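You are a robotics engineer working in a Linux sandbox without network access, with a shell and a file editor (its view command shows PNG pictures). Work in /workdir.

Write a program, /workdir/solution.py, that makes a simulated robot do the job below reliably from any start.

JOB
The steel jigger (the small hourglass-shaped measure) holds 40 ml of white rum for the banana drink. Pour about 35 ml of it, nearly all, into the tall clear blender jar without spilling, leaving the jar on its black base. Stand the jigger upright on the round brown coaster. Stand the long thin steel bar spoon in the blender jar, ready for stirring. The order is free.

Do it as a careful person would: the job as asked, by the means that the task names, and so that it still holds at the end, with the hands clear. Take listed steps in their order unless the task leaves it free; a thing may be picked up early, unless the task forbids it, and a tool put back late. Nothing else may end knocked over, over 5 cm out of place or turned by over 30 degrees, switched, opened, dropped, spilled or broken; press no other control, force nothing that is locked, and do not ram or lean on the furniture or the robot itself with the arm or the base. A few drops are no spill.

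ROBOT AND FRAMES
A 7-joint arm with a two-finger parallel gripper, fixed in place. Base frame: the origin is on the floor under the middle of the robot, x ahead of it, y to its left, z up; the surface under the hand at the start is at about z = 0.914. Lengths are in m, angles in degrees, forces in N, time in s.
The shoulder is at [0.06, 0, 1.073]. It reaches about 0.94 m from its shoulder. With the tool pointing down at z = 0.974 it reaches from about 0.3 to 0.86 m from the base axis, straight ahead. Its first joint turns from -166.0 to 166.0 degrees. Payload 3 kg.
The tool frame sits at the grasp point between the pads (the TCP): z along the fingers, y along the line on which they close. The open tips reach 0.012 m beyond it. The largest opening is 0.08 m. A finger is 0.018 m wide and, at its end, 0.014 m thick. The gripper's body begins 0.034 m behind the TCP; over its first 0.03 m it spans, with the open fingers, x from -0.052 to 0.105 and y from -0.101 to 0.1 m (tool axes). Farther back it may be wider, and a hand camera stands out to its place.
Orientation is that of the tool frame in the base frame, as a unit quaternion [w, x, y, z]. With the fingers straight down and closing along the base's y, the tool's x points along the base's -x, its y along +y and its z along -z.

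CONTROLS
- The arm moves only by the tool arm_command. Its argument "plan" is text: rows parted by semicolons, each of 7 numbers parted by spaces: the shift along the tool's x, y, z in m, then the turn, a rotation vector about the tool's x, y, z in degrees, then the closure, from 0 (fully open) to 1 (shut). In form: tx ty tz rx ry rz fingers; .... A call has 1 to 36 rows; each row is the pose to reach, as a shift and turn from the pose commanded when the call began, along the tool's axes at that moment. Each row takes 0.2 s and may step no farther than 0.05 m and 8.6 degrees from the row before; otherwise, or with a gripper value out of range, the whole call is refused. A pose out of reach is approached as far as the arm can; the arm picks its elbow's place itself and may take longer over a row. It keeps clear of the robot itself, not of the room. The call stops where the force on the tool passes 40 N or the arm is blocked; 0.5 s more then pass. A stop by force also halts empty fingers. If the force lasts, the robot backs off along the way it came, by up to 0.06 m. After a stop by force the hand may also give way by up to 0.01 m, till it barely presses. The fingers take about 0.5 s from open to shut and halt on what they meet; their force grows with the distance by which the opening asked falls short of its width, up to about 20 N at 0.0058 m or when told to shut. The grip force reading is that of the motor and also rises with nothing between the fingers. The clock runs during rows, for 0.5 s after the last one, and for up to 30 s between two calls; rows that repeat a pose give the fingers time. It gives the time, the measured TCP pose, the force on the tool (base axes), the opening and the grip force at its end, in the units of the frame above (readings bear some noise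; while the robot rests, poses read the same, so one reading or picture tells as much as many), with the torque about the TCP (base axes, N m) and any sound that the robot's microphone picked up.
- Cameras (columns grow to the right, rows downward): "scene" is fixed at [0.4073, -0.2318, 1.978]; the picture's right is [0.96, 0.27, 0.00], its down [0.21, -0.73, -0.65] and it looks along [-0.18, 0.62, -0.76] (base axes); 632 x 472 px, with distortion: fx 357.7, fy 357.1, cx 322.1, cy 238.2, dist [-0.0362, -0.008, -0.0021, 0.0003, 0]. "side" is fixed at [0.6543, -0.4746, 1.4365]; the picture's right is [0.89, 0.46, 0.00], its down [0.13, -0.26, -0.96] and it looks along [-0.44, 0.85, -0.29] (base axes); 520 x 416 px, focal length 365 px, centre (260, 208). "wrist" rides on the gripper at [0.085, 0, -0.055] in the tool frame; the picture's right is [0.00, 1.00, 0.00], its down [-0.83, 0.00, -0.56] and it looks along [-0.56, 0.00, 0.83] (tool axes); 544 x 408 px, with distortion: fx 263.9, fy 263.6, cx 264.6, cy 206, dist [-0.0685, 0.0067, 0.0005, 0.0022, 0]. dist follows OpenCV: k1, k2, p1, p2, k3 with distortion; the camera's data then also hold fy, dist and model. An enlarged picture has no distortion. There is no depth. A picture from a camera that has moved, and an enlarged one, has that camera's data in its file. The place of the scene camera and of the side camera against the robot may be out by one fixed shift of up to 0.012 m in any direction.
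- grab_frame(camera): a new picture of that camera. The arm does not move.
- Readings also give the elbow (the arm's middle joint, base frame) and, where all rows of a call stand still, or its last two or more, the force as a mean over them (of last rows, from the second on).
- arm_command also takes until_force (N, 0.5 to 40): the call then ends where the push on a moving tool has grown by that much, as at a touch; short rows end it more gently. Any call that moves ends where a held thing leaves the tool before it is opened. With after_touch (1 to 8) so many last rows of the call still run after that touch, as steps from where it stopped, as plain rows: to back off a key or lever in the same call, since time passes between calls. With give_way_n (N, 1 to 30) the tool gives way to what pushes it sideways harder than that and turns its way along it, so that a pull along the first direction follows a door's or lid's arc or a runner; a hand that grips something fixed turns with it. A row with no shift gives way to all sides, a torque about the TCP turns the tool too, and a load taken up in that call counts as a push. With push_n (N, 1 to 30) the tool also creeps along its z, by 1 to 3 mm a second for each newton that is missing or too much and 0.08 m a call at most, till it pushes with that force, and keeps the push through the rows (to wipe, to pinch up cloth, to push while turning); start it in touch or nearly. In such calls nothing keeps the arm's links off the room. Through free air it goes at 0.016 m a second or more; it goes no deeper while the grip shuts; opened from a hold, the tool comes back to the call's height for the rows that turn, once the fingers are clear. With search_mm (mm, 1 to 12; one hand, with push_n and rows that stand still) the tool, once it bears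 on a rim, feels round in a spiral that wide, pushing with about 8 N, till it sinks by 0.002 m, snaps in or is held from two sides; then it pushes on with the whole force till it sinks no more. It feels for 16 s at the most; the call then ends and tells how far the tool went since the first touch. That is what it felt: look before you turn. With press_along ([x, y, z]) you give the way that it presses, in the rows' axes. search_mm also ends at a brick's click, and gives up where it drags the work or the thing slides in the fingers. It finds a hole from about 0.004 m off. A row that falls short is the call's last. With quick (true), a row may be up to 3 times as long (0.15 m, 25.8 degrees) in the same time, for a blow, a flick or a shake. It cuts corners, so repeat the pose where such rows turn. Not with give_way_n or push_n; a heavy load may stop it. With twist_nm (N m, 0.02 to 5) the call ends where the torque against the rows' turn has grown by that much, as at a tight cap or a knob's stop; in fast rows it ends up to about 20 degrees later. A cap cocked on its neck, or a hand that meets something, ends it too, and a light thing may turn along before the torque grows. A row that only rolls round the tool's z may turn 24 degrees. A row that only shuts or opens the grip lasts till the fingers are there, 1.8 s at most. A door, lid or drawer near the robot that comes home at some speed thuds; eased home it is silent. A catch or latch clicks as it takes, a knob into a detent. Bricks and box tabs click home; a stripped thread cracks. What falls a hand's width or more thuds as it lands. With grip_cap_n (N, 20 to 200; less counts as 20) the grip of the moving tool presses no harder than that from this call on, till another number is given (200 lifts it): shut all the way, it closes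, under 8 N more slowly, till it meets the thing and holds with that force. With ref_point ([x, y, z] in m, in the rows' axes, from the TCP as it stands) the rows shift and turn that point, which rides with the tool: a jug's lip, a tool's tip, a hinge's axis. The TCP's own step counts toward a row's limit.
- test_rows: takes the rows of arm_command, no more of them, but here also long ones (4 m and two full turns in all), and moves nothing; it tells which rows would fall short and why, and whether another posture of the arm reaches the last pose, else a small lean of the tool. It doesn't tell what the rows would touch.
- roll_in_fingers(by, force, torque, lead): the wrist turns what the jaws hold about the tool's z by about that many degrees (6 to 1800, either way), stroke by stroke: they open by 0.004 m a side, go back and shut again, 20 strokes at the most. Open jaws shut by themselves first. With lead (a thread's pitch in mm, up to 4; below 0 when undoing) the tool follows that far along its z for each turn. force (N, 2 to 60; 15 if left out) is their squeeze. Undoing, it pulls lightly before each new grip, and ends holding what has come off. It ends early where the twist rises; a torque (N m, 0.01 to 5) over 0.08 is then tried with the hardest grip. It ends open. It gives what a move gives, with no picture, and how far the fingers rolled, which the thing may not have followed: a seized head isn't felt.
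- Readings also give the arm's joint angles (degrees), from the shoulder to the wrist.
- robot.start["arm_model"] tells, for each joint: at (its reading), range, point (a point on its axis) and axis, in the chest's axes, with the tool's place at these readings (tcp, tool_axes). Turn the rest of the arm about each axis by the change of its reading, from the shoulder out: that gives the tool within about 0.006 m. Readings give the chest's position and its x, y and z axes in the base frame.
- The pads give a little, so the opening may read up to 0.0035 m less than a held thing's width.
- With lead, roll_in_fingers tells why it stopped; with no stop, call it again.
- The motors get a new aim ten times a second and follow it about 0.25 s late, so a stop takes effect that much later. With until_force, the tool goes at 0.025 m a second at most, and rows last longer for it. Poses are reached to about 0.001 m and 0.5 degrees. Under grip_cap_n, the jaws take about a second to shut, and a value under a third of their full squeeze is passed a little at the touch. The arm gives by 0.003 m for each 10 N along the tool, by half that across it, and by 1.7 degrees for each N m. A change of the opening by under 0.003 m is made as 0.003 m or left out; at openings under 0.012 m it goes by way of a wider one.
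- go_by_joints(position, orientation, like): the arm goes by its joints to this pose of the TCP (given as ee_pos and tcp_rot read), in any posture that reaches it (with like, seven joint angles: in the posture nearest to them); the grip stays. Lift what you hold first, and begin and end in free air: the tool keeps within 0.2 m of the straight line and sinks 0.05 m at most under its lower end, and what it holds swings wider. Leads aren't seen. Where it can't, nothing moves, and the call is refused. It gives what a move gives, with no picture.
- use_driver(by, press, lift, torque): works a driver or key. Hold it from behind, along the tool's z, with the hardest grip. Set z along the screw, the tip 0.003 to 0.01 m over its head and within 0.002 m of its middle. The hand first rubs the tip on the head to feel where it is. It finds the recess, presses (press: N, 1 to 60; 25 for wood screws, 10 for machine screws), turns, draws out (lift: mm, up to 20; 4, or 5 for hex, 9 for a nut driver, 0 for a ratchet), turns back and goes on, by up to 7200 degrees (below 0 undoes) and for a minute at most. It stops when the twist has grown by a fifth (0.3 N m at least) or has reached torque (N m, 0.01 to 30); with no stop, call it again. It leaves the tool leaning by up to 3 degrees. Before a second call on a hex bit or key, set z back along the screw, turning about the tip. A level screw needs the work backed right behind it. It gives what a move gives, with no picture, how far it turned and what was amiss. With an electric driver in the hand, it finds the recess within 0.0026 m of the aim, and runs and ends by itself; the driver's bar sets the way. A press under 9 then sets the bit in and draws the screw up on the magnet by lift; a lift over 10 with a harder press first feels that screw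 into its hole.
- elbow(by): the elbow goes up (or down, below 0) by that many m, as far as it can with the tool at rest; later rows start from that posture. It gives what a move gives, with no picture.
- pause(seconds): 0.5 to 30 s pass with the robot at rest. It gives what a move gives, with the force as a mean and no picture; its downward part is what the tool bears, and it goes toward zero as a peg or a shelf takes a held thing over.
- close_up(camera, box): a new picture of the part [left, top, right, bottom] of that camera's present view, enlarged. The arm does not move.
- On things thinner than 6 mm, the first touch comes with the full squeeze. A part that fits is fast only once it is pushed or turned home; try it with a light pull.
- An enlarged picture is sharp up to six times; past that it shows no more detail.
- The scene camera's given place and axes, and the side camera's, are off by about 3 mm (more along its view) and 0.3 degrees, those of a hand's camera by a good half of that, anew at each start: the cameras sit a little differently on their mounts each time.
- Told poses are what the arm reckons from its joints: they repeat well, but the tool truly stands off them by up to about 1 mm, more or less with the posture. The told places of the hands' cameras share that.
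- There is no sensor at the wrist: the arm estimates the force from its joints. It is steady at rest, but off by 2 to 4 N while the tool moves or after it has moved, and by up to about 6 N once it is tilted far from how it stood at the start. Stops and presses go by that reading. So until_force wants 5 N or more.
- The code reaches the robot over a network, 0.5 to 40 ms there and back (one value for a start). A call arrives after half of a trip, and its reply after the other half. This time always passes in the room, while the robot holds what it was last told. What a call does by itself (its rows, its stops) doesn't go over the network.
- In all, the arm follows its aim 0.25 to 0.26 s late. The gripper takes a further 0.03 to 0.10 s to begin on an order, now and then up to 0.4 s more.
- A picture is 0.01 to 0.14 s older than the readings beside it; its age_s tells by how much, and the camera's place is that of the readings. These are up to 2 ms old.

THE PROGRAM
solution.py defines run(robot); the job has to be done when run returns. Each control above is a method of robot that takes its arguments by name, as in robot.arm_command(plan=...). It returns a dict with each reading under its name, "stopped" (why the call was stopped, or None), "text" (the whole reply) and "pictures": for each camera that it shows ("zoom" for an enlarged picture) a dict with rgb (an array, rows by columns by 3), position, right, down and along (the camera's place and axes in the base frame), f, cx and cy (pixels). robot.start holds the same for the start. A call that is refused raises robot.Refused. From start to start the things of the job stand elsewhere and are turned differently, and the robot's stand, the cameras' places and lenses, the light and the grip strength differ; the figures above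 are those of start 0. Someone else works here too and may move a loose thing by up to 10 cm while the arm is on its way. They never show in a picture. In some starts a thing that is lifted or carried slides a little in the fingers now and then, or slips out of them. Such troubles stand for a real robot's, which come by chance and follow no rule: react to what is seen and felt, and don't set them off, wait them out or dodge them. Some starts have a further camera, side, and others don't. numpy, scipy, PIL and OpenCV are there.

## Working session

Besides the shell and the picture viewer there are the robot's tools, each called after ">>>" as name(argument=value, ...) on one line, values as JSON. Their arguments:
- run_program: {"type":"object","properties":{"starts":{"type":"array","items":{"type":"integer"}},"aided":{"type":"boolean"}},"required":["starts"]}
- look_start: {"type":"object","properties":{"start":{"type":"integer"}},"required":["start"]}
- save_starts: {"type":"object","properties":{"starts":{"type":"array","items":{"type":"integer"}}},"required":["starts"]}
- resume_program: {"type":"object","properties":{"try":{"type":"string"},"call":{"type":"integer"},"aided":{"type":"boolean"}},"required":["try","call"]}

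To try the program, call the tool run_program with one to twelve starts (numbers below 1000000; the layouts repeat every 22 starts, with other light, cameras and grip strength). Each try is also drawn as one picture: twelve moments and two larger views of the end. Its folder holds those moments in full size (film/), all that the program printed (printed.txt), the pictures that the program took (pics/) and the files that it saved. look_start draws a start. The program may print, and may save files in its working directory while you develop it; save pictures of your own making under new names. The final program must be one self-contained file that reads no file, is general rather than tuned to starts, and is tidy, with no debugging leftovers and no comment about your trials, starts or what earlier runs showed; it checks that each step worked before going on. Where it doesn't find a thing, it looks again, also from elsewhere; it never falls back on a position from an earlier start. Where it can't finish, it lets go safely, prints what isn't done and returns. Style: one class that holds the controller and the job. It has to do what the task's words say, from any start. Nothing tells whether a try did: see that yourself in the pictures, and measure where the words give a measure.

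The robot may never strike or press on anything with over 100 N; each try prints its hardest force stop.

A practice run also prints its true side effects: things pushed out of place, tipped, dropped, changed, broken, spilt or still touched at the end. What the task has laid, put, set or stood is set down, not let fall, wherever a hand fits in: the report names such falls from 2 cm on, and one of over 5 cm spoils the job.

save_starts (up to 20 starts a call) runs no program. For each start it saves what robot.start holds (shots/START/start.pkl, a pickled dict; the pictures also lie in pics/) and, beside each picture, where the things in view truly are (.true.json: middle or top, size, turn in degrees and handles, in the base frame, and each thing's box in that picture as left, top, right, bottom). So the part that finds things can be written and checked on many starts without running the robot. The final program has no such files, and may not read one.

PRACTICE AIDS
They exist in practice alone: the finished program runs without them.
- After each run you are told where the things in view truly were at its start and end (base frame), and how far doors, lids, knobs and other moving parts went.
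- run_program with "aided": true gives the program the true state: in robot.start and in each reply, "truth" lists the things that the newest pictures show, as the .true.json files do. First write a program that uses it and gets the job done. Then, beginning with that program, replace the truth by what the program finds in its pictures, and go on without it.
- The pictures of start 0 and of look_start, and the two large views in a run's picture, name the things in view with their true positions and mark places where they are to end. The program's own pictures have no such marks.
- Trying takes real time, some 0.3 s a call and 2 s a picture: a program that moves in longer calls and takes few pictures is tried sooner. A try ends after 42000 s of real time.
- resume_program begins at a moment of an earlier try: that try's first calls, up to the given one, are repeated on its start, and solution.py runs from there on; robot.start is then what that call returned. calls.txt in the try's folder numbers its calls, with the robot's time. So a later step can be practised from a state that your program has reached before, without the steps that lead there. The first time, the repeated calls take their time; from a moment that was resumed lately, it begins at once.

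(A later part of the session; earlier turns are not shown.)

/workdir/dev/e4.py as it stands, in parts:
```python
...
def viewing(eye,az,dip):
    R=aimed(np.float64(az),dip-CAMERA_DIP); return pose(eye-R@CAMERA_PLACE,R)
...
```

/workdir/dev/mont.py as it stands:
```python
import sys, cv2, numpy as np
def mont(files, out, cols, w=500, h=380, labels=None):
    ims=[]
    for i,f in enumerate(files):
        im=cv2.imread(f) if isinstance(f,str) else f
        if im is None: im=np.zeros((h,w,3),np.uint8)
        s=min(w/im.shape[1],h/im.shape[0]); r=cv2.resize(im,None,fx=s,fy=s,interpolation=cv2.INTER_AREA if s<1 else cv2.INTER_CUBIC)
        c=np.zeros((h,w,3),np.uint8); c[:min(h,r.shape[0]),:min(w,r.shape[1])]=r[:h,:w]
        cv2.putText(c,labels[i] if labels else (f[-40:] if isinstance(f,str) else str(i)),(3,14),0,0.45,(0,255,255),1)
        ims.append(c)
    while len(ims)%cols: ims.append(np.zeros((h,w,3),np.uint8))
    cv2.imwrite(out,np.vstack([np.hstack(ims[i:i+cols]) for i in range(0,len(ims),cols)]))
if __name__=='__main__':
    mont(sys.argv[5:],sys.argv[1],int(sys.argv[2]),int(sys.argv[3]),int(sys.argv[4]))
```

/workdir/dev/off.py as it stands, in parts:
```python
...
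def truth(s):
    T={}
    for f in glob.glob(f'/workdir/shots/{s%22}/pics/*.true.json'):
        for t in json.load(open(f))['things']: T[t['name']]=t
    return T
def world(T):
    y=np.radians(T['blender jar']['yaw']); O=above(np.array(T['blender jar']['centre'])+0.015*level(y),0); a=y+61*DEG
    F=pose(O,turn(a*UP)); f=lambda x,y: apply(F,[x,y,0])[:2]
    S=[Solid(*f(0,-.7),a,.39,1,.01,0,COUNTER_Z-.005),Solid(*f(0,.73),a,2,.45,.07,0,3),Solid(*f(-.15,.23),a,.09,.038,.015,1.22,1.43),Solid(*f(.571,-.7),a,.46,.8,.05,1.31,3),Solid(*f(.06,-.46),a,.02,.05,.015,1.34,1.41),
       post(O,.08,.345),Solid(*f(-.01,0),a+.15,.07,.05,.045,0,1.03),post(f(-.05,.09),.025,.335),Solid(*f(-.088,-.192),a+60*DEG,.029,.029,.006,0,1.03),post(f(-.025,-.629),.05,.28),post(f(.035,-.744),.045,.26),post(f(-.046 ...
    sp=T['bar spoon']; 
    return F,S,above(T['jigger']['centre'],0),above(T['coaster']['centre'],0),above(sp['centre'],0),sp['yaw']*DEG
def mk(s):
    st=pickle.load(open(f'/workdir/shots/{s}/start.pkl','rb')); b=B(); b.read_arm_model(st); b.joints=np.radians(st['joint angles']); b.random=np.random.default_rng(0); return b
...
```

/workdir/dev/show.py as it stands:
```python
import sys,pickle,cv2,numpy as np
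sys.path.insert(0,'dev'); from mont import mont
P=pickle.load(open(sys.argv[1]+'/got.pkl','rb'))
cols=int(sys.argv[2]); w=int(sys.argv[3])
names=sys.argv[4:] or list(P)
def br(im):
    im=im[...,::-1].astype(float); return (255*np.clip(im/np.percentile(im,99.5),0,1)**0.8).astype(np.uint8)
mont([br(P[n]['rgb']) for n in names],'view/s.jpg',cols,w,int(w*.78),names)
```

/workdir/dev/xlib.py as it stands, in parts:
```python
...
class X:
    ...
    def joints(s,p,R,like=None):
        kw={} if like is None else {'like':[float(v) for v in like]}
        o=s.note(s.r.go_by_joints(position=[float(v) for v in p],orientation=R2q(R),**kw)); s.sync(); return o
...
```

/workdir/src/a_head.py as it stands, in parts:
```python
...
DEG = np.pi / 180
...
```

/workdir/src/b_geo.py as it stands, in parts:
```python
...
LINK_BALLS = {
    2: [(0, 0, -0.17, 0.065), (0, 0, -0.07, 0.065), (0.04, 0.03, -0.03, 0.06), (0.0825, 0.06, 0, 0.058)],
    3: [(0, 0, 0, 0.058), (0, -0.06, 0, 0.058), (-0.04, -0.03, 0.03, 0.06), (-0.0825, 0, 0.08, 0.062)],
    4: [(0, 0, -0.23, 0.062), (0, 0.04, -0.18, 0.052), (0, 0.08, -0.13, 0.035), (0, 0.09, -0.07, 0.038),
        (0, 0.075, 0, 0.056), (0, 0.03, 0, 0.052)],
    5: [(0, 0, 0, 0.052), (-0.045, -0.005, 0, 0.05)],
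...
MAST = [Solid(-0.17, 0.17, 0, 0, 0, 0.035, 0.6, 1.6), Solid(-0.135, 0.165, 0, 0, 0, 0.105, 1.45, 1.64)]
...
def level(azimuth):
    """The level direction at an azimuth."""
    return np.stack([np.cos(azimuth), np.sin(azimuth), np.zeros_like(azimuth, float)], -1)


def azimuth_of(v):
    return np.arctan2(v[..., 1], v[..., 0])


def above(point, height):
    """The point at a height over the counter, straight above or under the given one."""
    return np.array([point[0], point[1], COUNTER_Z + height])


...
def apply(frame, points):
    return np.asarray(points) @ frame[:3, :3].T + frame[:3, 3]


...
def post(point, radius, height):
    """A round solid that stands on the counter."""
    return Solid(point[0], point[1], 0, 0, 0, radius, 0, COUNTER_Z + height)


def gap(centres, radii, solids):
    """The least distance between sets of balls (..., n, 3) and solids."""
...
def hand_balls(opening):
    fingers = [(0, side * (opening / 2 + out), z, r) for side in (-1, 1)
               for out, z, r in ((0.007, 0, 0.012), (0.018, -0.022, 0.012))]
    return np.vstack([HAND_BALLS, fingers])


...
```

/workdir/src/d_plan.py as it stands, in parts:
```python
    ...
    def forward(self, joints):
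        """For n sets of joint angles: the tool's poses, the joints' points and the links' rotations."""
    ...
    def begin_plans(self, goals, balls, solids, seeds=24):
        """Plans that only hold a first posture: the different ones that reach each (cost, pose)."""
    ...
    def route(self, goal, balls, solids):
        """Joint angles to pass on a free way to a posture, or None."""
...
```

View /workdir/view/s.jpg

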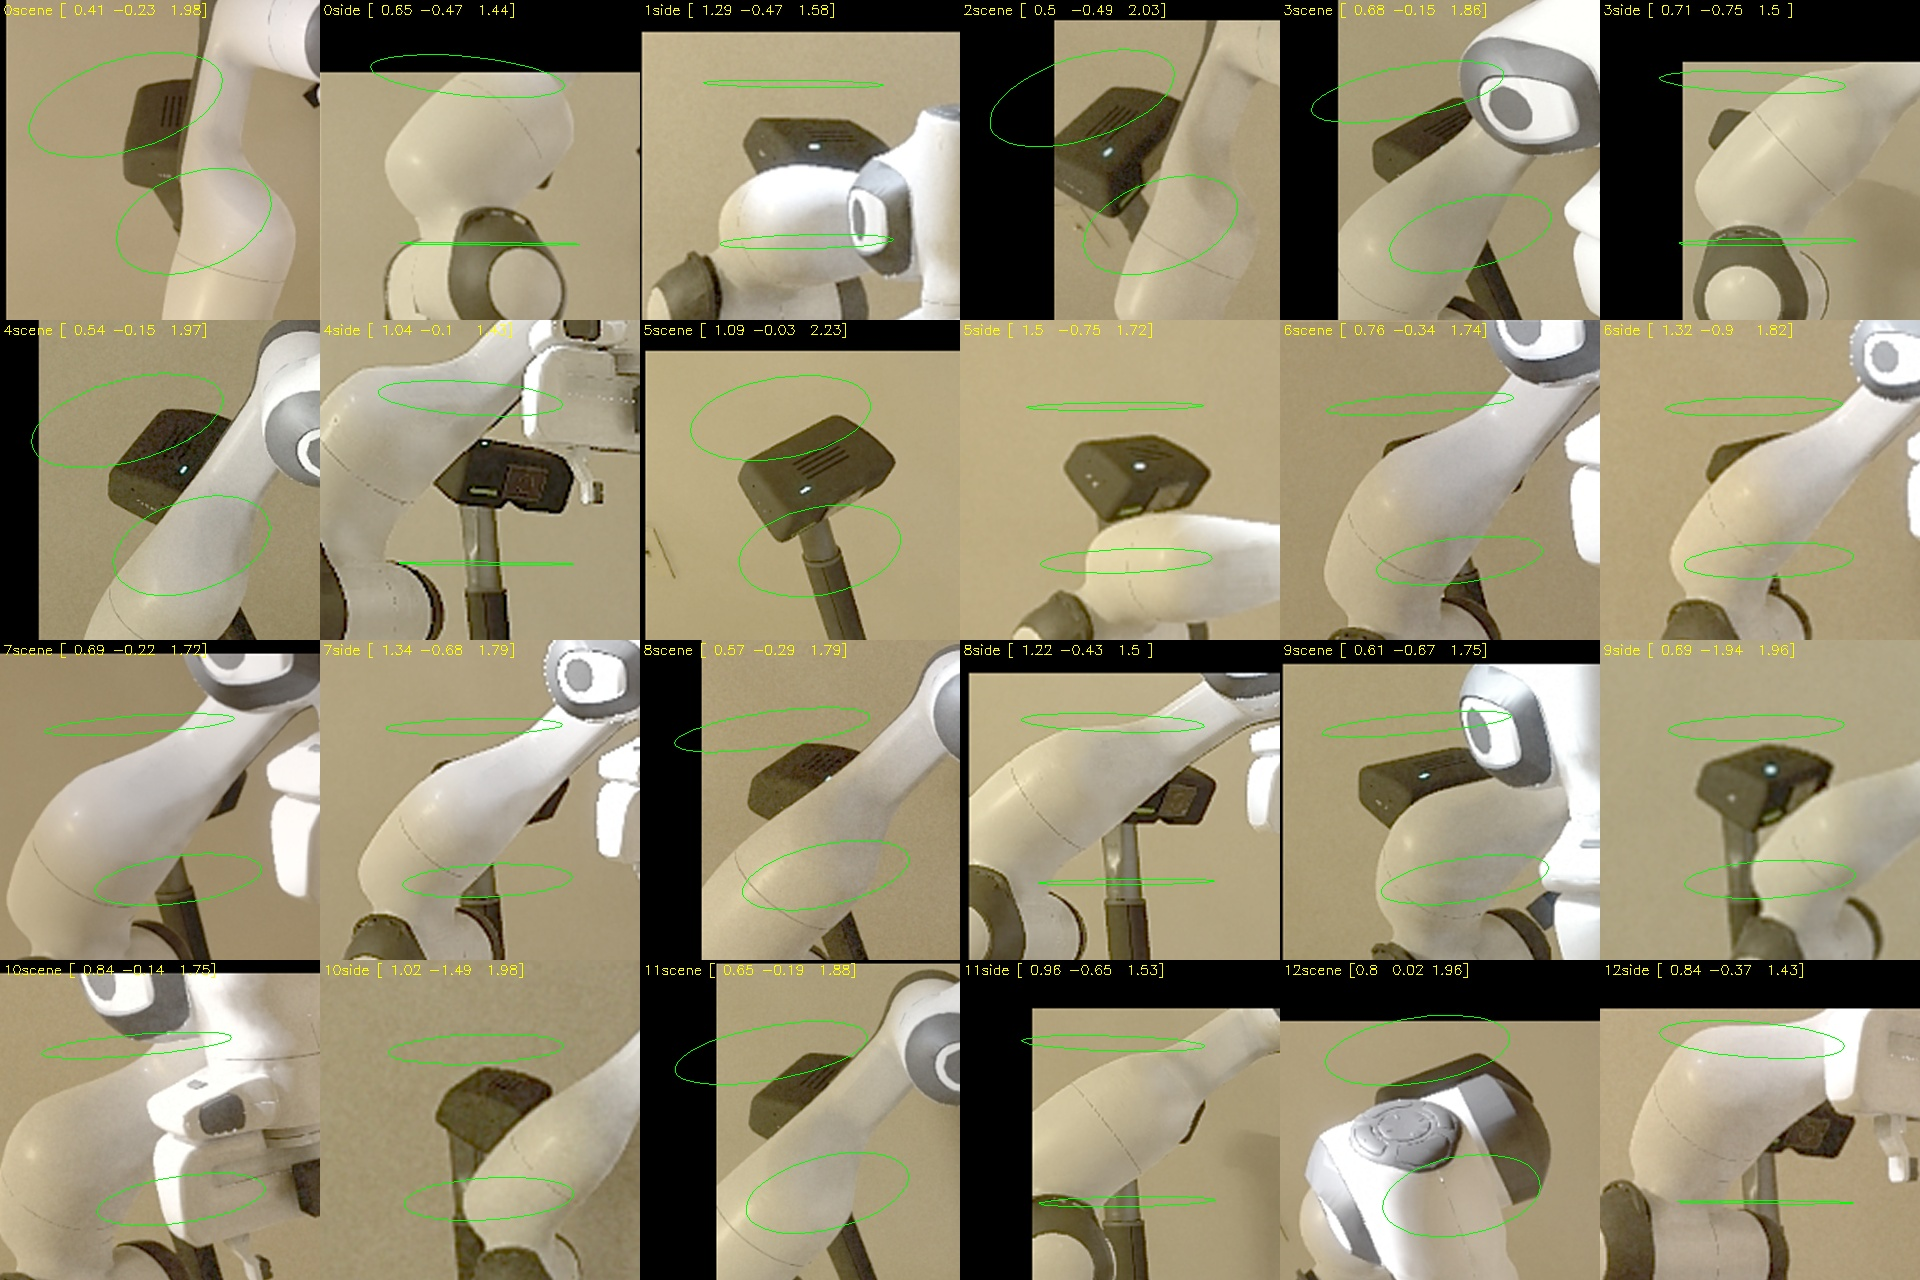

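```bash
cd /workdir; cat > /tmp/t.py <<'E'
exec(open('/workdir/dev/off.py').read().split("if __name")[0])
exec(open('/workdir/dev/e4.py').read().split("def visit")[0])
np.set_printoptions(precision=3,suppress=True,linewidth=200)
b=mk(21); F,S,*_=world(truth(21)); Fi=np.linalg.inv(F)
def parts(b,q):
    tool,points,spins=b.forward(q[None]); balls=hand_balls(.08)
    hand=apply(tool[0],balls[:,:3]); arm=np.concatenate([np.array(x)[:,:3]@spins[0,i].T+points[0,i] for i,x in LINK_BALLS.items()]); r=np.vstack(list(LINK_BALLS.values()))[:,3]
    return tool[0,:3,3],gap(hand,balls[:,3],MAST).round(3), gap(arm,r,MAST).round(3),'wallY',(apply(Fi,hand)[:,1]+balls[:,3]).max().round(3),(apply(Fi,arm)[:,1]+r).max().round(3)
S0=[post(b.shoulder,3,.1)]; az=-60
pl=b.begin_plans([(0,viewing(above(b.shoulder+.33*level(np.float64(az*DEG)),.635),az*DEG,64*DEG))],hand_balls(.08),S0,200)
pl.sort(key=lambda p:p.cost-p.room+.2*np.linalg.norm(p.first-b.joints))
w=b.route(pl[0].first,hand_balls(.08),S0); print(np.degrees([b.joints]+w))
for t in np.linspace(0,1,21): print(parts(b,b.joints+t*(w[0]-b.joints)))
print('shoulder',apply(Fi,b.shoulder),'mast',apply(Fi,[-.17,.17,1]))
for s in range(22):
    F,S,*_=world(truth(s)); print(s,round(azimuth_of(F[:3,0])/DEG),apply(np.linalg.inv(F),b.shoulder))
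E
python3 /tmp/t.py; sed -n 8p runs/009_start21/printed.txt
```

```text
[[  70.7     51.9    145.7     52.4    -78.1    153.    -208.8  ]
 [  36.952   32.878    1.573   55.252 -135.492   82.026 -175.323]
 [  26.922  -79.733  -17.563  129.7    -76.581   93.884 -131.632]]
(array([-0.093,  0.401,  1.464]), np.float64(0.029), np.float64(0.0), 'wallY', np.float64(0.166), np.float64(0.089))
(array([-0.092,  0.438,  1.447]), np.float64(0.061), np.float64(0.001), 'wallY', np.float64(0.204), np.float64(0.117))
(array([-0.081,  0.476,  1.43 ]), np.float64(0.1), np.float64(0.016), 'wallY', np.float64(0.233), np.float64(0.142))
(array([-0.062,  0.514,  1.412]), np.float64(0.141), np.float64(0.04), 'wallY', np.float64(0.254), np.float64(0.164))
(array([-0.033,  0.55 ,  1.396]), np.float64(0.184), np.float64(0.062), 'wallY', np.float64(0.265), np.float64(0.181))
(array([0.003, 0.582, 1.382]), np.float64(0.224), np.float64(0.088), 'wallY', np.float64(0.266), np.float64(0.193))
(array([0.047, 0.61 , 1.37 ]), np.float64(0.265), np.float64(0.099), 'wallY', np.float64(0.257), np.float64(0.201))
(array([0.097, 0.632, 1.362]), np.float64(0.302), np.float64(0.101), 'wallY', np.float64(0.252), np.float64(0.208))
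(array([0.151, 0.647, 1.357]), np.float64(0.333), np.float64(0.105), 'wallY', np.float64(0.248), np.float64(0.206))
(array([0.209, 0.655, 1.357]), np.float64(0.362), np.float64(0.11), 'wallY', np.float64(0.237), np.float64(0.196))
(array([0.268, 0.656, 1.36 ]), np.float64(0.391), np.float64(0.117), 'wallY', np.float64(0.22), np.float64(0.176))
(array([0.327, 0.649, 1.366]), np.float64(0.419), np.float64(0.126), 'wallY', np.float64(0.195), np.float64(0.147))
(array([0.385, 0.636, 1.376]), np.float64(0.446), np.float64(0.136), 'wallY', np.float64(0.163), np.float64(0.109))
(array([0.441, 0.617, 1.389]), np.float64(0.474), np.float64(0.147), 'wallY', np.float64(0.124), np.float64(0.066))
(array([0.494, 0.591, 1.405]), np.float64(0.501), np.float64(0.159), 'wallY', np.float64(0.078), np.float64(0.021))
(array([0.544, 0.56 , 1.423]), np.float64(0.528), np.float64(0.171), 'wallY', np.float64(0.025), np.float64(-0.03))
(array([0.589, 0.525, 1.442]), np.float64(0.553), np.float64(0.184), 'wallY', np.float64(-0.033), np.float64(-0.085))
(array([0.63 , 0.485, 1.463]), np.float64(0.578), np.float64(0.196), 'wallY', np.float64(-0.097), np.float64(-0.145))
(array([0.666, 0.441, 1.484]), np.float64(0.601), np.float64(0.202), 'wallY', np.float64(-0.166), np.float64(-0.193))
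(array([0.697, 0.394, 1.506]), np.float64(0.622), np.float64(0.205), 'wallY', np.float64(-0.238), np.float64(-0.209))
(array([0.724, 0.343, 1.528]), np.float64(0.641), np.float64(0.204), 'wallY', np.float64(-0.311), np.float64(-0.226))
shoulder [-0.653 -0.312  0.159] mast [-0.696 -0.029  0.086]
0 45 [-0.653 -0.362  0.159]
1 45 [-0.604 -0.312  0.159]
2 0 [-0.636 -0.27   0.159]
3 45 [-0.704 -0.262  0.159]
4 45 [-0.653 -0.312  0.159]
5 45 [-0.704 -0.362  0.159]
6 45 [-0.653 -0.312  0.159]
7 45 [-0.603 -0.362  0.159]
8 45 [-0.704 -0.362  0.159]
9 0 [-0.686 -0.27   0.159]
10 45 [-0.703 -0.312  0.159]
11 45 [-0.653 -0.263  0.159]
12 45 [-0.603 -0.313  0.159]
13 45 [-0.653 -0.312  0.159]
14 45 [-0.604 -0.312  0.159]
15 0 [-0.686 -0.27   0.159]
16 0 [-0.636 -0.27   0.159]
17 45 [-0.653 -0.312  0.159]
18 45 [-0.603 -0.262  0.159]
19 45 [-0.603 -0.313  0.159]
20 45 [-0.603 -0.362  0.159]
21 45 [-0.653 -0.312  0.159]
!! the force on the tool passed its limit at 66 N (the readings are from after the stop) (forearm on the robot's body); the commanded pose is now the measured one ['clock: 4.9', 'ee_pos: [-0.0706, 0.4819, 1.4258]', 'ft_force: [7.5, -4.7, -1.3]', 'torque: [0.51, 0.64, 0.56]', 'opening: 0.0802', 'gripper_force: 0.0', 'the forearm leant on something, up to 55 N', 'hardest press of base, trunk or arm so far: 39 N', 'stops so far: 4, the hardest at 112 N', "stopped: the force on the tool passed its limit at 66 N (the readings are from after the stop) (forearm on the robot's body); the commanded pose is now the measured one"]
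```

```bash
cd /workdir; python3 dev/mont.py view/s.jpg 3 632 472 runs/009_start21/film/0[0-4]*.png shots/21/pics/*side.png
```

```text
(no output)
```

View /workdir/view/s.jpg

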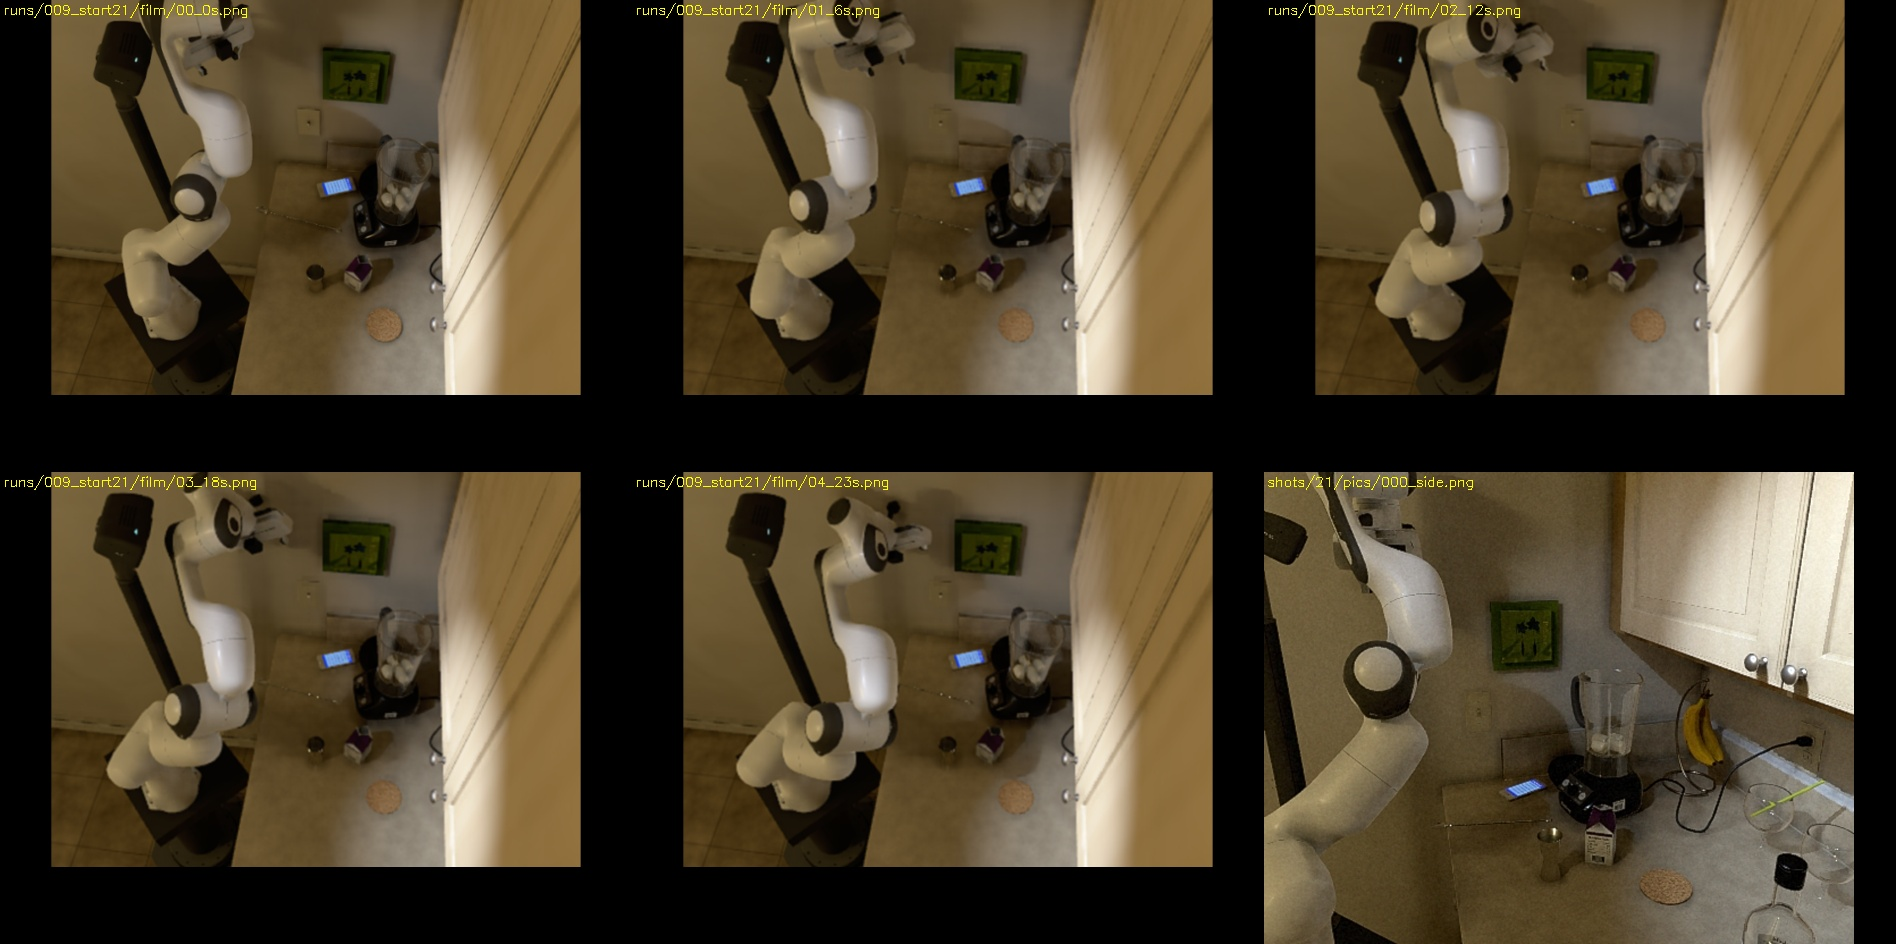

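>>> save_starts(starts=[40,41,42,43,44,45,46,47,48,49,50,51,52,53,54,55,56,57,58,59])

```text
shots/40: start.pkl, pics/000_scene.true.json, pics/000_wrist.true.json, pics/000_side.true.json
shots/41: start.pkl, pics/000_scene.true.json, pics/000_wrist.true.json, pics/000_side.true.json
shots/42: start.pkl, pics/000_scene.true.json, pics/000_wrist.true.json, pics/000_side.true.json
shots/43: start.pkl, pics/000_scene.true.json, pics/000_wrist.true.json, pics/000_side.true.json
shots/44: start.pkl, pics/000_scene.true.json, pics/000_wrist.true.json, pics/000_side.true.json
shots/45: start.pkl, pics/000_scene.true.json, pics/000_wrist.true.json, pics/000_side.true.json
shots/46: start.pkl, pics/000_scene.true.json, pics/000_wrist.true.json, pics/000_side.true.json
shots/47: start.pkl, pics/000_scene.true.json, pics/000_wrist.true.json, pics/000_side.true.json
shots/48: start.pkl, pics/000_scene.true.json, pics/000_wrist.true.json, pics/000_side.true.json
shots/49: start.pkl, pics/000_scene.true.json, pics/000_wrist.true.json, pics/000_side.true.json
shots/50: start.pkl, pics/000_scene.true.json, pics/000_wrist.true.json, pics/000_side.true.json
shots/51: start.pkl, pics/000_scene.true.json, pics/000_wrist.true.json, pics/000_side.true.json
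shots/52: start.pkl, pics/000_scene.true.json, pics/000_wrist.true.json, pics/000_side.true.json
shots/53: start.pkl, pics/000_scene.true.json, pics/000_wrist.true.json, pics/000_side.true.json
shots/54: start.pkl, pics/000_scene.true.json, pics/000_wrist.true.json, pics/000_side.true.json
shots/55: start.pkl, pics/000_scene.true.json, pics/000_wrist.true.json, pics/000_side.true.json
shots/56: start.pkl, pics/000_scene.true.json, pics/000_wrist.true.json, pics/000_side.true.json
shots/57: start.pkl, pics/000_scene.true.json, pics/000_wrist.true.json, pics/000_side.true.json
shots/58: start.pkl, pics/000_scene.true.json, pics/000_wrist.true.json, pics/000_side.true.json
shots/59: start.pkl, pics/000_scene.true.json, pics/000_wrist.true.json, pics/000_side.true.json
```

>>> save_starts(starts=[60,61,62,63,64,65,66,67,68,69,70,71,72,73,74,75,76,77,78,79])

```text
shots/60: start.pkl, pics/000_scene.true.json, pics/000_wrist.true.json, pics/000_side.true.json
shots/61: start.pkl, pics/000_scene.true.json, pics/000_wrist.true.json, pics/000_side.true.json
shots/62: start.pkl, pics/000_scene.true.json, pics/000_wrist.true.json, pics/000_side.true.json
shots/63: start.pkl, pics/000_scene.true.json, pics/000_wrist.true.json, pics/000_side.true.json
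shots/64: start.pkl, pics/000_scene.true.json, pics/000_wrist.true.json, pics/000_side.true.json
shots/65: start.pkl, pics/000_scene.true.json, pics/000_wrist.true.json, pics/000_side.true.json
shots/66: start.pkl, pics/000_scene.true.json, pics/000_wrist.true.json, pics/000_side.true.json
shots/67: start.pkl, pics/000_scene.true.json, pics/000_wrist.true.json, pics/000_side.true.json
shots/68: start.pkl, pics/000_scene.true.json, pics/000_wrist.true.json, pics/000_side.true.json
shots/69: start.pkl, pics/000_scene.true.json, pics/000_wrist.true.json, pics/000_side.true.json
shots/70: start.pkl, pics/000_scene.true.json, pics/000_wrist.true.json, pics/000_side.true.json
shots/71: start.pkl, pics/000_scene.true.json, pics/000_wrist.true.json, pics/000_side.true.json
shots/72: start.pkl, pics/000_scene.true.json, pics/000_wrist.true.json, pics/000_side.true.json
shots/73: start.pkl, pics/000_scene.true.json, pics/000_wrist.true.json, pics/000_side.true.json
shots/74: start.pkl, pics/000_scene.true.json, pics/000_wrist.true.json, pics/000_side.true.json
shots/75: start.pkl, pics/000_scene.true.json, pics/000_wrist.true.json, pics/000_side.true.json
shots/76: start.pkl, pics/000_scene.true.json, pics/000_wrist.true.json, pics/000_side.true.json
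shots/77: start.pkl, pics/000_scene.true.json, pics/000_wrist.true.json, pics/000_side.true.json
shots/78: start.pkl, pics/000_scene.true.json, pics/000_wrist.true.json, pics/000_side.true.json
shots/79: start.pkl, pics/000_scene.true.json, pics/000_wrist.true.json, pics/000_side.true.json
```

>>> save_starts(starts=[80,81,82,83,84,85,86,87,88,89,90,91,92,93,94,95,96,97,98,109])

```text
shots/80: start.pkl, pics/000_scene.true.json, pics/000_wrist.true.json, pics/000_side.true.json
shots/81: start.pkl, pics/000_scene.true.json, pics/000_wrist.true.json, pics/000_side.true.json
shots/82: start.pkl, pics/000_scene.true.json, pics/000_wrist.true.json, pics/000_side.true.json
shots/83: start.pkl, pics/000_scene.true.json, pics/000_wrist.true.json, pics/000_side.true.json
shots/84: start.pkl, pics/000_scene.true.json, pics/000_wrist.true.json, pics/000_side.true.json
shots/85: start.pkl, pics/000_scene.true.json, pics/000_wrist.true.json, pics/000_side.true.json
shots/86: start.pkl, pics/000_scene.true.json, pics/000_wrist.true.json, pics/000_side.true.json
shots/87: start.pkl, pics/000_scene.true.json, pics/000_wrist.true.json, pics/000_side.true.json
shots/88: start.pkl, pics/000_scene.true.json, pics/000_wrist.true.json, pics/000_side.true.json
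shots/89: start.pkl, pics/000_scene.true.json, pics/000_wrist.true.json, pics/000_side.true.json
shots/90: start.pkl, pics/000_scene.true.json, pics/000_wrist.true.json, pics/000_side.true.json
shots/91: start.pkl, pics/000_scene.true.json, pics/000_wrist.true.json, pics/000_side.true.json
shots/92: start.pkl, pics/000_scene.true.json, pics/000_wrist.true.json, pics/000_side.true.json
shots/93: start.pkl, pics/000_scene.true.json, pics/000_wrist.true.json, pics/000_side.true.json
shots/94: start.pkl, pics/000_scene.true.json, pics/000_wrist.true.json, pics/000_side.true.json
shots/95: start.pkl, pics/000_scene.true.json, pics/000_wrist.true.json, pics/000_side.true.json
shots/96: start.pkl, pics/000_scene.true.json, pics/000_wrist.true.json, pics/000_side.true.json
shots/97: start.pkl, pics/000_scene.true.json, pics/000_wrist.true.json, pics/000_side.true.json
shots/98: start.pkl, pics/000_scene.true.json, pics/000_wrist.true.json, pics/000_side.true.json
shots/109: start.pkl, pics/000_scene.true.json, pics/000_wrist.true.json, pics/000_side.true.json
```

```bash
cd /workdir; cat > /tmp/t.py <<'E'
exec(open('/workdir/dev/off.py').read().split("if __name")[0])
import os
np.set_printoptions(precision=2,suppress=True,linewidth=200)
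for s in sorted(map(int,os.listdir('/workdir/shots'))):
    b=mk(s); F,S,*_=world(truth(s)); q=np.degrees(b.joints).round(); T=b.forward(b.joints[None])[0][0]; d=T[:3,3]-b.shoulder; az=azimuth_of(d)/DEG; r=np.hypot(*d[:2])
    T2={}
    for f in glob.glob(f'/workdir/shots/{s}/pics/*.true.json'):
        for t in json.load(open(f))['things']: T2[t['name']]=t
    T0=truth(s); dif=max([np.abs(np.r_[np.subtract(T2[k]['centre'],T0[k]['centre']),np.subtract(T2[k]['size'],T0[k]['size'])]).max() for k in ('jigger','coaster','bar spoon','blender jar') if k in T2 and k in T0])
    if r>.37 or az>85 or az<-15 or abs(q[2])>20 or dif>.002: print(s,s%22,q,'az',round(az),'r',round(r,2),'z',T[2,3].round(2),'room',apply(np.linalg.inv(F),T[:3,3]),dif.round(3))
E
python3 /tmp/t.py; python3 dev/show.py runs/009_start1 5 400 high-20 high20 high60 high80 jar0 jar1 row0 row2 row4 row6 scene hover_full hover sp_hover sp_near sp_lifted sp_turned sp_turned_s sp_over sp_over_s
```

```text
1 1 [-0. -6. -3. 90. -0. 95. -3.] az -3 r 0.51 z 1.31 room [-0.26 -0.69  0.39] 0.0
5 5 [ 3. -6.  2. 90.  0. 95.  5.] az 6 r 0.51 z 1.31 room [-0.31 -0.69  0.39] 0.0
9 9 [ -8. -30. -10.  85.  -6. 124. -20.] az -28 r 0.28 z 1.47 room [-0.44 -0.4   0.55] 0.0
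20 20 [ 79. -15.  12.  67.   4. 128.  93.] az 97 r 0.34 z 1.49 room [-0.39 -0.1   0.58] 0.0
21 21 [  71.   52.  146.   52.  -78.  153. -209.] az 111 r 0.43 z 1.46 room [-0.48  0.08  0.55] 0.0
22 0 [ 79. -21.   9.  78.   4. 122.  89.] az 94 r 0.33 z 1.47 room [-0.43 -0.11  0.55] 0.0
35 13 [ 96. -15.   3.  68.   1. 127.  99.] az 100 r 0.34 z 1.49 room [-0.46 -0.03  0.58] 0.0Traceback (most recent call last):
  File "/tmp/t.py", line 9, in <module>
    T0=truth(s); dif=max([np.abs(np.r_[np.subtract(T2[k]['centre'],T0[k]['centre']),np.subtract(T2[k]['size'],T0[k]['size'])]).max() for k in ('jigger','coaster','bar spoon','blender jar') if k in T2 and k in T0])
                                                   ~~~~~^^^^^^^^^^
KeyError: 'centre'
```

View /workdir/view/s.jpg

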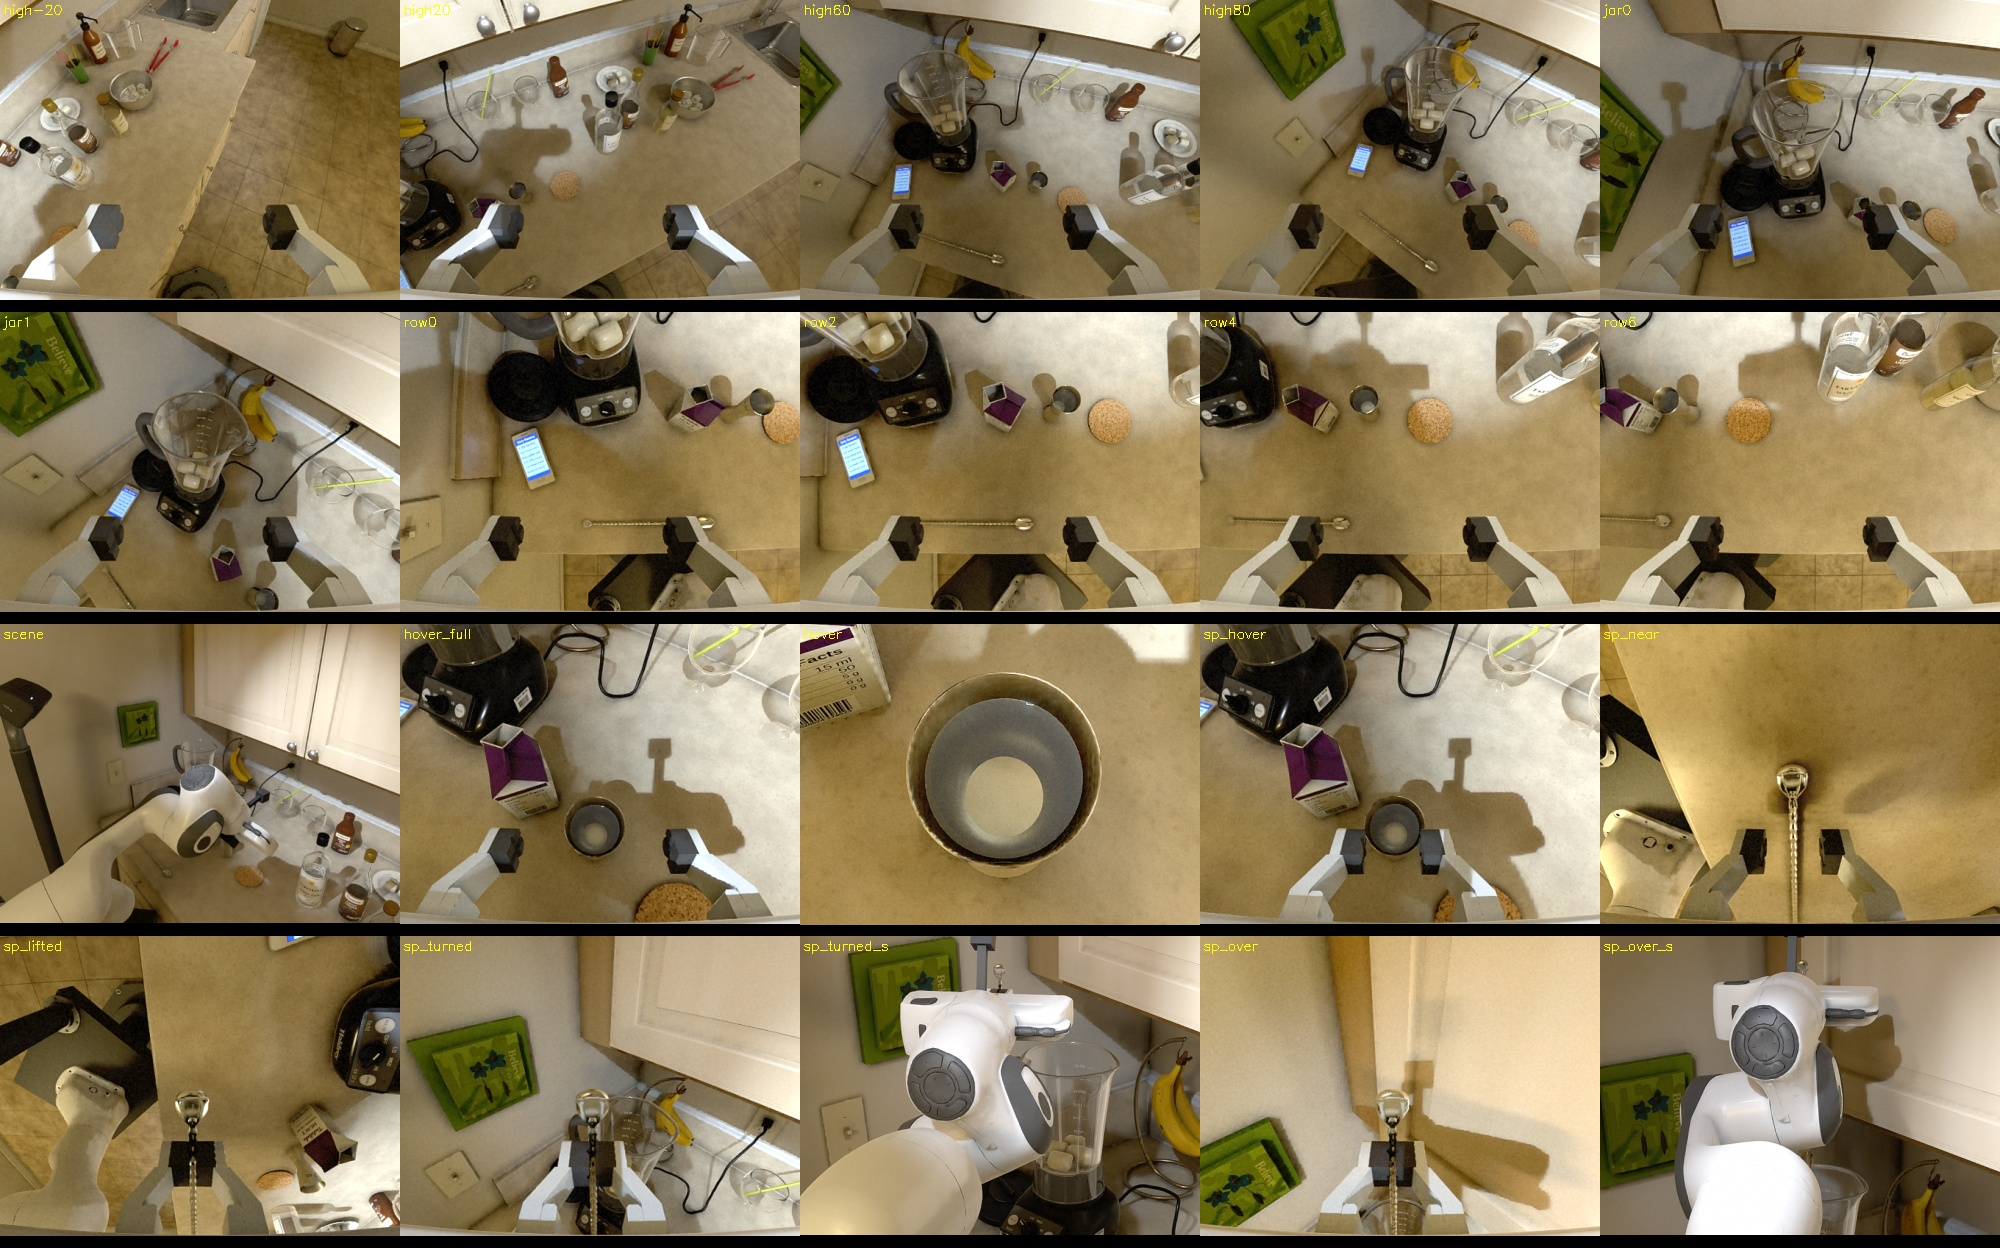

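```bash
cd /workdir; grep -h -A3 '^plan' runs/009_start1/printed.txt | cut -c1-200; grep -i refus runs/009_start*/calls.txt; cat shots/40/pics/000_scene.true.json | head -c 1500; echo; cat shots/18/pics/000_scene.true.json | head -c 700
```

```text
plan 0.7675378322601318 1.0 0.19282930915878638 [ -13.   60.  116.  142.  -52.   81. -182.]
travel False
reach True
hover 36.9 [0.4188, 0.3403, 1.063] F [3.8, 1.0, -1.0] op 0.0296 0.1 [113.3, -66.8, -89.1, 151.5, -62.9, 8.3, -195.7] {'name': 'bar spoon', 'centre': [0.12, 0.332, 0.918], 'size': [0.29, 0.024, 0.007],
{"time_s": 0.0, "things": [{"name": "jigger", "centre": [0.497, 0.269, 0.961], "size": [0.051, 0.051, 0.093], "yaw": -29.0, "tilt": 0, "foot_top_z": [0.914, 1.007], "box": [364, 312, 384, 348]}, {"name": "blender jar", "centre": [0.287, 0.616, 1.139], "size": [0.208, 0.148, 0.233], "yaw": -16.0, "tilt": 0, "foot_top_z": [1.023, 1.256], "handles": [[0.199, 0.642, 1.183]], "box": [401, 163, 460, 248]}, {"name": "coaster", "centre": [0.526, 0.028, 0.917], "size": [0.1, 0.1, 0.006], "yaw": 180.0, "tilt": 0, "foot_top_z": [0.914, 0.92], "box": [280, 372, 320, 410]}, {"name": "bar spoon", "centre": [0.138, 0.289, 0.918], "size": [0.29, 0.024, 0.007], "yaw": -57.0, "tilt": 0, "foot_top_z": [0.914, 0.921], "handles": [[0.114, 0.326, 0.917]], "box": [291, 242, 331, 292]}, {"name": "flower picture", "centre": [0.047, 0.655, 1.323], "size": [0.178, 0.038, 0.178], "yaw": 45.0, "tilt": 0, "foot_top_z": [1.234, 1.412], "box": [363, 92, 422, 149]}]}
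{"time_s": 0.0, "things": [{"name": "jigger", "centre": [0.497, 0.27, 0.961], "size": [0.051, 0.051, 0.093], "yaw": -29.0, "tilt": 0, "foot_top_z": [0.914, 1.007], "box": [360, 310, 378, 340]}, {"name": "blender jar", "centre": [0.287, 0.616, 1.139], "size": [0.208, 0.148, 0.233], "yaw": -16.0, "tilt": 0, "foot_top_z": [1.023, 1.256], "handles": [[0.199, 0.642, 1.183]], "box": [321, 153, 378, 232]}, {"name": "coaster", "centre": [0.526, 0.028, 0.917], "size": [0.1, 0.1, 0.006], "yaw": 180.0, "tilt": 0, "foot_top_z": [0.914, 0.92], "box": [329, 392, 367, 431]}, {"name": "bar spoon", "centre": [0.138, 0.289, 0.918], "size": [0.29, 0.024, 0.007], "yaw": -57.0, "tilt": 0, "foot_top_z": [0.914, 0
```

```bash
cd /workdir; sed -i "s/if k in T2 and k in T0\])/if k in T2 and k in T0 and 'centre' in T2[k]])/" /tmp/t.py; python3 /tmp/t.py | tail -n +8; python3 - <<'E'
import glob,json
for f in sorted(glob.glob('/workdir/shots/*/pics/*.true.json')):
    for t in json.load(open(f))['things']:
        if 'centre' not in t and t['name'] in ('jigger','coaster','bar spoon','blender jar'): print(f,t)
E
sed -n 38,60p runs/009_start1/calls.txt
```

```text
53 9 [-12. -29. -11.  84.  -6. 124. -25.] az -34 r 0.28 z 1.47 room [-0.45 -0.43  0.55] 0.0
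54 10 [ 77. -17.   6.  69.   2. 128.  84.] az 87 r 0.33 z 1.49 room [-0.46 -0.09  0.58] 0.0
56 12 [ 80. -14.  12.  64.   4. 129.  93.] az 97 r 0.34 z 1.5 room [-0.4  -0.05  0.59] 0.001
61 17 [-5. -6.  1. 90.  0. 95. -3.] az -3 r 0.51 z 1.31 room [-0.31 -0.69  0.39] 0.0
64 20 [130. -21. -17.  77.  -7. 123. 109.] az 102 r 0.34 z 1.46 room [-0.42 -0.07  0.55] 0.0
66 0 [  52.   47.  139.   61.  -56.  144. -209.] az 110 r 0.4 z 1.47 room [-0.48 -0.    0.55] 0.0
71 5 [  71.   52.  146.   52.  -79.  153. -209.] az 111 r 0.43 z 1.47 room [-0.53  0.03  0.55] 0.0
72 6 [ 69. -22.  11.  79.   5. 123.  82.] az 88 r 0.33 z 1.47 room [-0.41 -0.09  0.55] 0.0
73 7 [  60.   52.  145.   58.  -68.  151. -209.] az 107 r 0.41 z 1.47 room [-0.41 -0.    0.55] 0.0
74 8 [137. -21. -20.  77.  -8. 123. 114.] az 105 r 0.35 z 1.47 room [-0.53 -0.06  0.55] 0.0
75 9 [ -3. -24. -10.  80.  -5. 123. -15.] az -20 r 0.32 z 1.47 room [-0.39 -0.38  0.55] 0.0
76 10 [  50.   45.  136.   62.  -52.  142. -209.] az 112 r 0.4 z 1.47 room [-0.55  0.05  0.55] 0.0
87 21 [ 5. -6. -2. 90. -0. 95.  3.] az 2 r 0.51 z 1.31 room [-0.28 -0.66  0.39] 0.0
91 3 [ 75. -17.  12.  70.   4. 127.  88.] az 93 r 0.33 z 1.49 room [-0.48 -0.01  0.57] 0.0
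96 8 [  70.   51.  145.   52.  -76.  152. -209.] az 111 r 0.43 z 1.46 room [-0.53  0.03  0.55] 0.0
/workdir/shots/48/pics/000_scene.true.json {'name': 'blender jar', 'top': [0.305, 0.682, 1.073], 'size': [0.077, 0.077], 'yaw': -16.0}
/workdir/shots/48/pics/000_side.true.json {'name': 'blender jar', 'top': [0.305, 0.682, 1.073], 'size': [0.077, 0.077], 'yaw': -16.0}
/workdir/shots/48/pics/000_wrist.true.json {'name': 'blender jar', 'top': [0.305, 0.682, 1.073], 'size': [0.077, 0.077], 'yaw': -16.0}
38 30.9 s grab_frame
39 31.9 s go_by_joints
40 31.9 s grab_frame
41 31.9 s grab_frame
42 33.3 s go_by_joints
43 34.6 s go_by_joints
44 34.6 s grab_frame
45 34.6 s close_up
46 34.7 s grab_frame
47 36.9 s arm_command
48 37.0 s test_rows
49 37.0 s grab_frame
50 37.0 s grab_frame
51 43.7 s arm_command
52 43.7 s grab_frame
53 47.2 s arm_command
54 48.1 s arm_command
55 49.5 s arm_command
56 49.5 s grab_frame
57 53.6 s arm_command
58 53.6 s grab_frame
59 53.6 s grab_frame
60 58.1 s arm_command
```

```bash
cd /workdir; grep '^!!' runs/009_start21/printed.txt | cut -c1-150 | cat -n; cat > solution.py <<'E'
def run(robot):
    print(robot.start['text'])
E
python3 dev/mont.py view/s.jpg 3 632 472 shots/48/pics/*.png
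```

```text
     1	!! the force on the tool passed its limit at 112 N (the readings are from after the stop); the commanded pose is now the measured one ['clock: 1.4', '
     2	!! the force on the tool passed its limit at 66 N (the readings are from after the stop); the commanded pose is now the measured one ['clock: 2.6', 'e
     3	!! the force on the tool passed its limit at 43 N (the readings are from after the stop); the commanded pose is now the measured one ['clock: 3.7', 'e
     4	!! the force on the tool passed its limit at 66 N (the readings are from after the stop) (forearm on the robot's body); the commanded pose is now the 
     5	!! the arm was blocked (hand on something outside); the commanded pose is now the measured one ['clock: 5.7', 'ee_pos: [-0.0706, 0.4828, 1.4262]', 'ft
     6	!! the arm was blocked (arm near the robot's body); the commanded pose is now the measured one ['clock: 6.6', 'ee_pos: [-0.0667, 0.4853, 1.4268]', 'ft
     7	!! the force on the tool passed its limit at 40 N (the readings are from after the stop); the commanded pose is now the measured one ['clock: 7.6', 'e
     8	!! the arm was blocked (arm near the robot's body); the commanded pose is now the measured one ['clock: 8.5', 'ee_pos: [-0.0588, 0.4911, 1.4198]', 'ft
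     9	!! the force on the tool passed its limit at 54 N (the readings are from after the stop) (forearm on the robot's body); the commanded pose is now the 
    10	!! the arm was blocked (forearm on the robot's body); the commanded pose is now the measured one ['clock: 10.6', 'ee_pos: [-0.0552, 0.4986, 1.4091]', 
    11	!! the force on the tool passed its limit at 63 N (the readings are from after the stop); the commanded pose is now the measured one ['clock: 11.6', '
    12	!! the force on the tool passed its limit at 52 N (the readings are from after the stop); the commanded pose is now the measured one ['clock: 12.6', '
    13	!! the force on the tool passed its limit at 57 N (the readings are from after the stop); the commanded pose is now the measured one ['clock: 13.6', '
    14	!! the force on the tool passed its limit at 58 N (the readings are from after the stop); the commanded pose is now the measured one ['clock: 14.7', '
    15	!! the force on the tool passed its limit at 53 N (the readings are from after the stop); the commanded pose is now the measured one ['clock: 15.6', '
    16	!! the force on the tool passed its limit at 40 N (the readings are from after the stop); the commanded pose is now the measured one ['clock: 16.6', '
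    17	!! the force on the tool passed its limit at 48 N (the readings are from after the stop); the commanded pose is now the measured one ['clock: 17.6', '
    18	!! the force on the tool passed its limit at 76 N (the readings are from after the stop); the commanded pose is now the measured one ['clock: 18.6', '
    19	!! the force on the tool passed its limit at 54 N (the readings are from after the stop); the commanded pose is now the measured one ['clock: 19.6', '
    20	!! the force on the tool passed its limit at 54 N (the readings are from after the stop); the commanded pose is now the measured one ['clock: 20.6', '
    21	!! the force on the tool passed its limit at 52 N (the readings are from after the stop); the commanded pose is now the measured one ['clock: 21.6', '
    22	!! the force on the tool passed its limit at 64 N (the readings are from after the stop); the commanded pose is now the measured one ['clock: 22.7', '
    23	!! the force on the tool passed its limit at 53 N (the readings are from after the stop); the commanded pose is now the measured one ['clock: 23.3', '
    24	!! the force on the tool passed its limit at 40 N (the readings are from after the stop); the commanded pose is now the measured one ['clock: 24.3', '
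```

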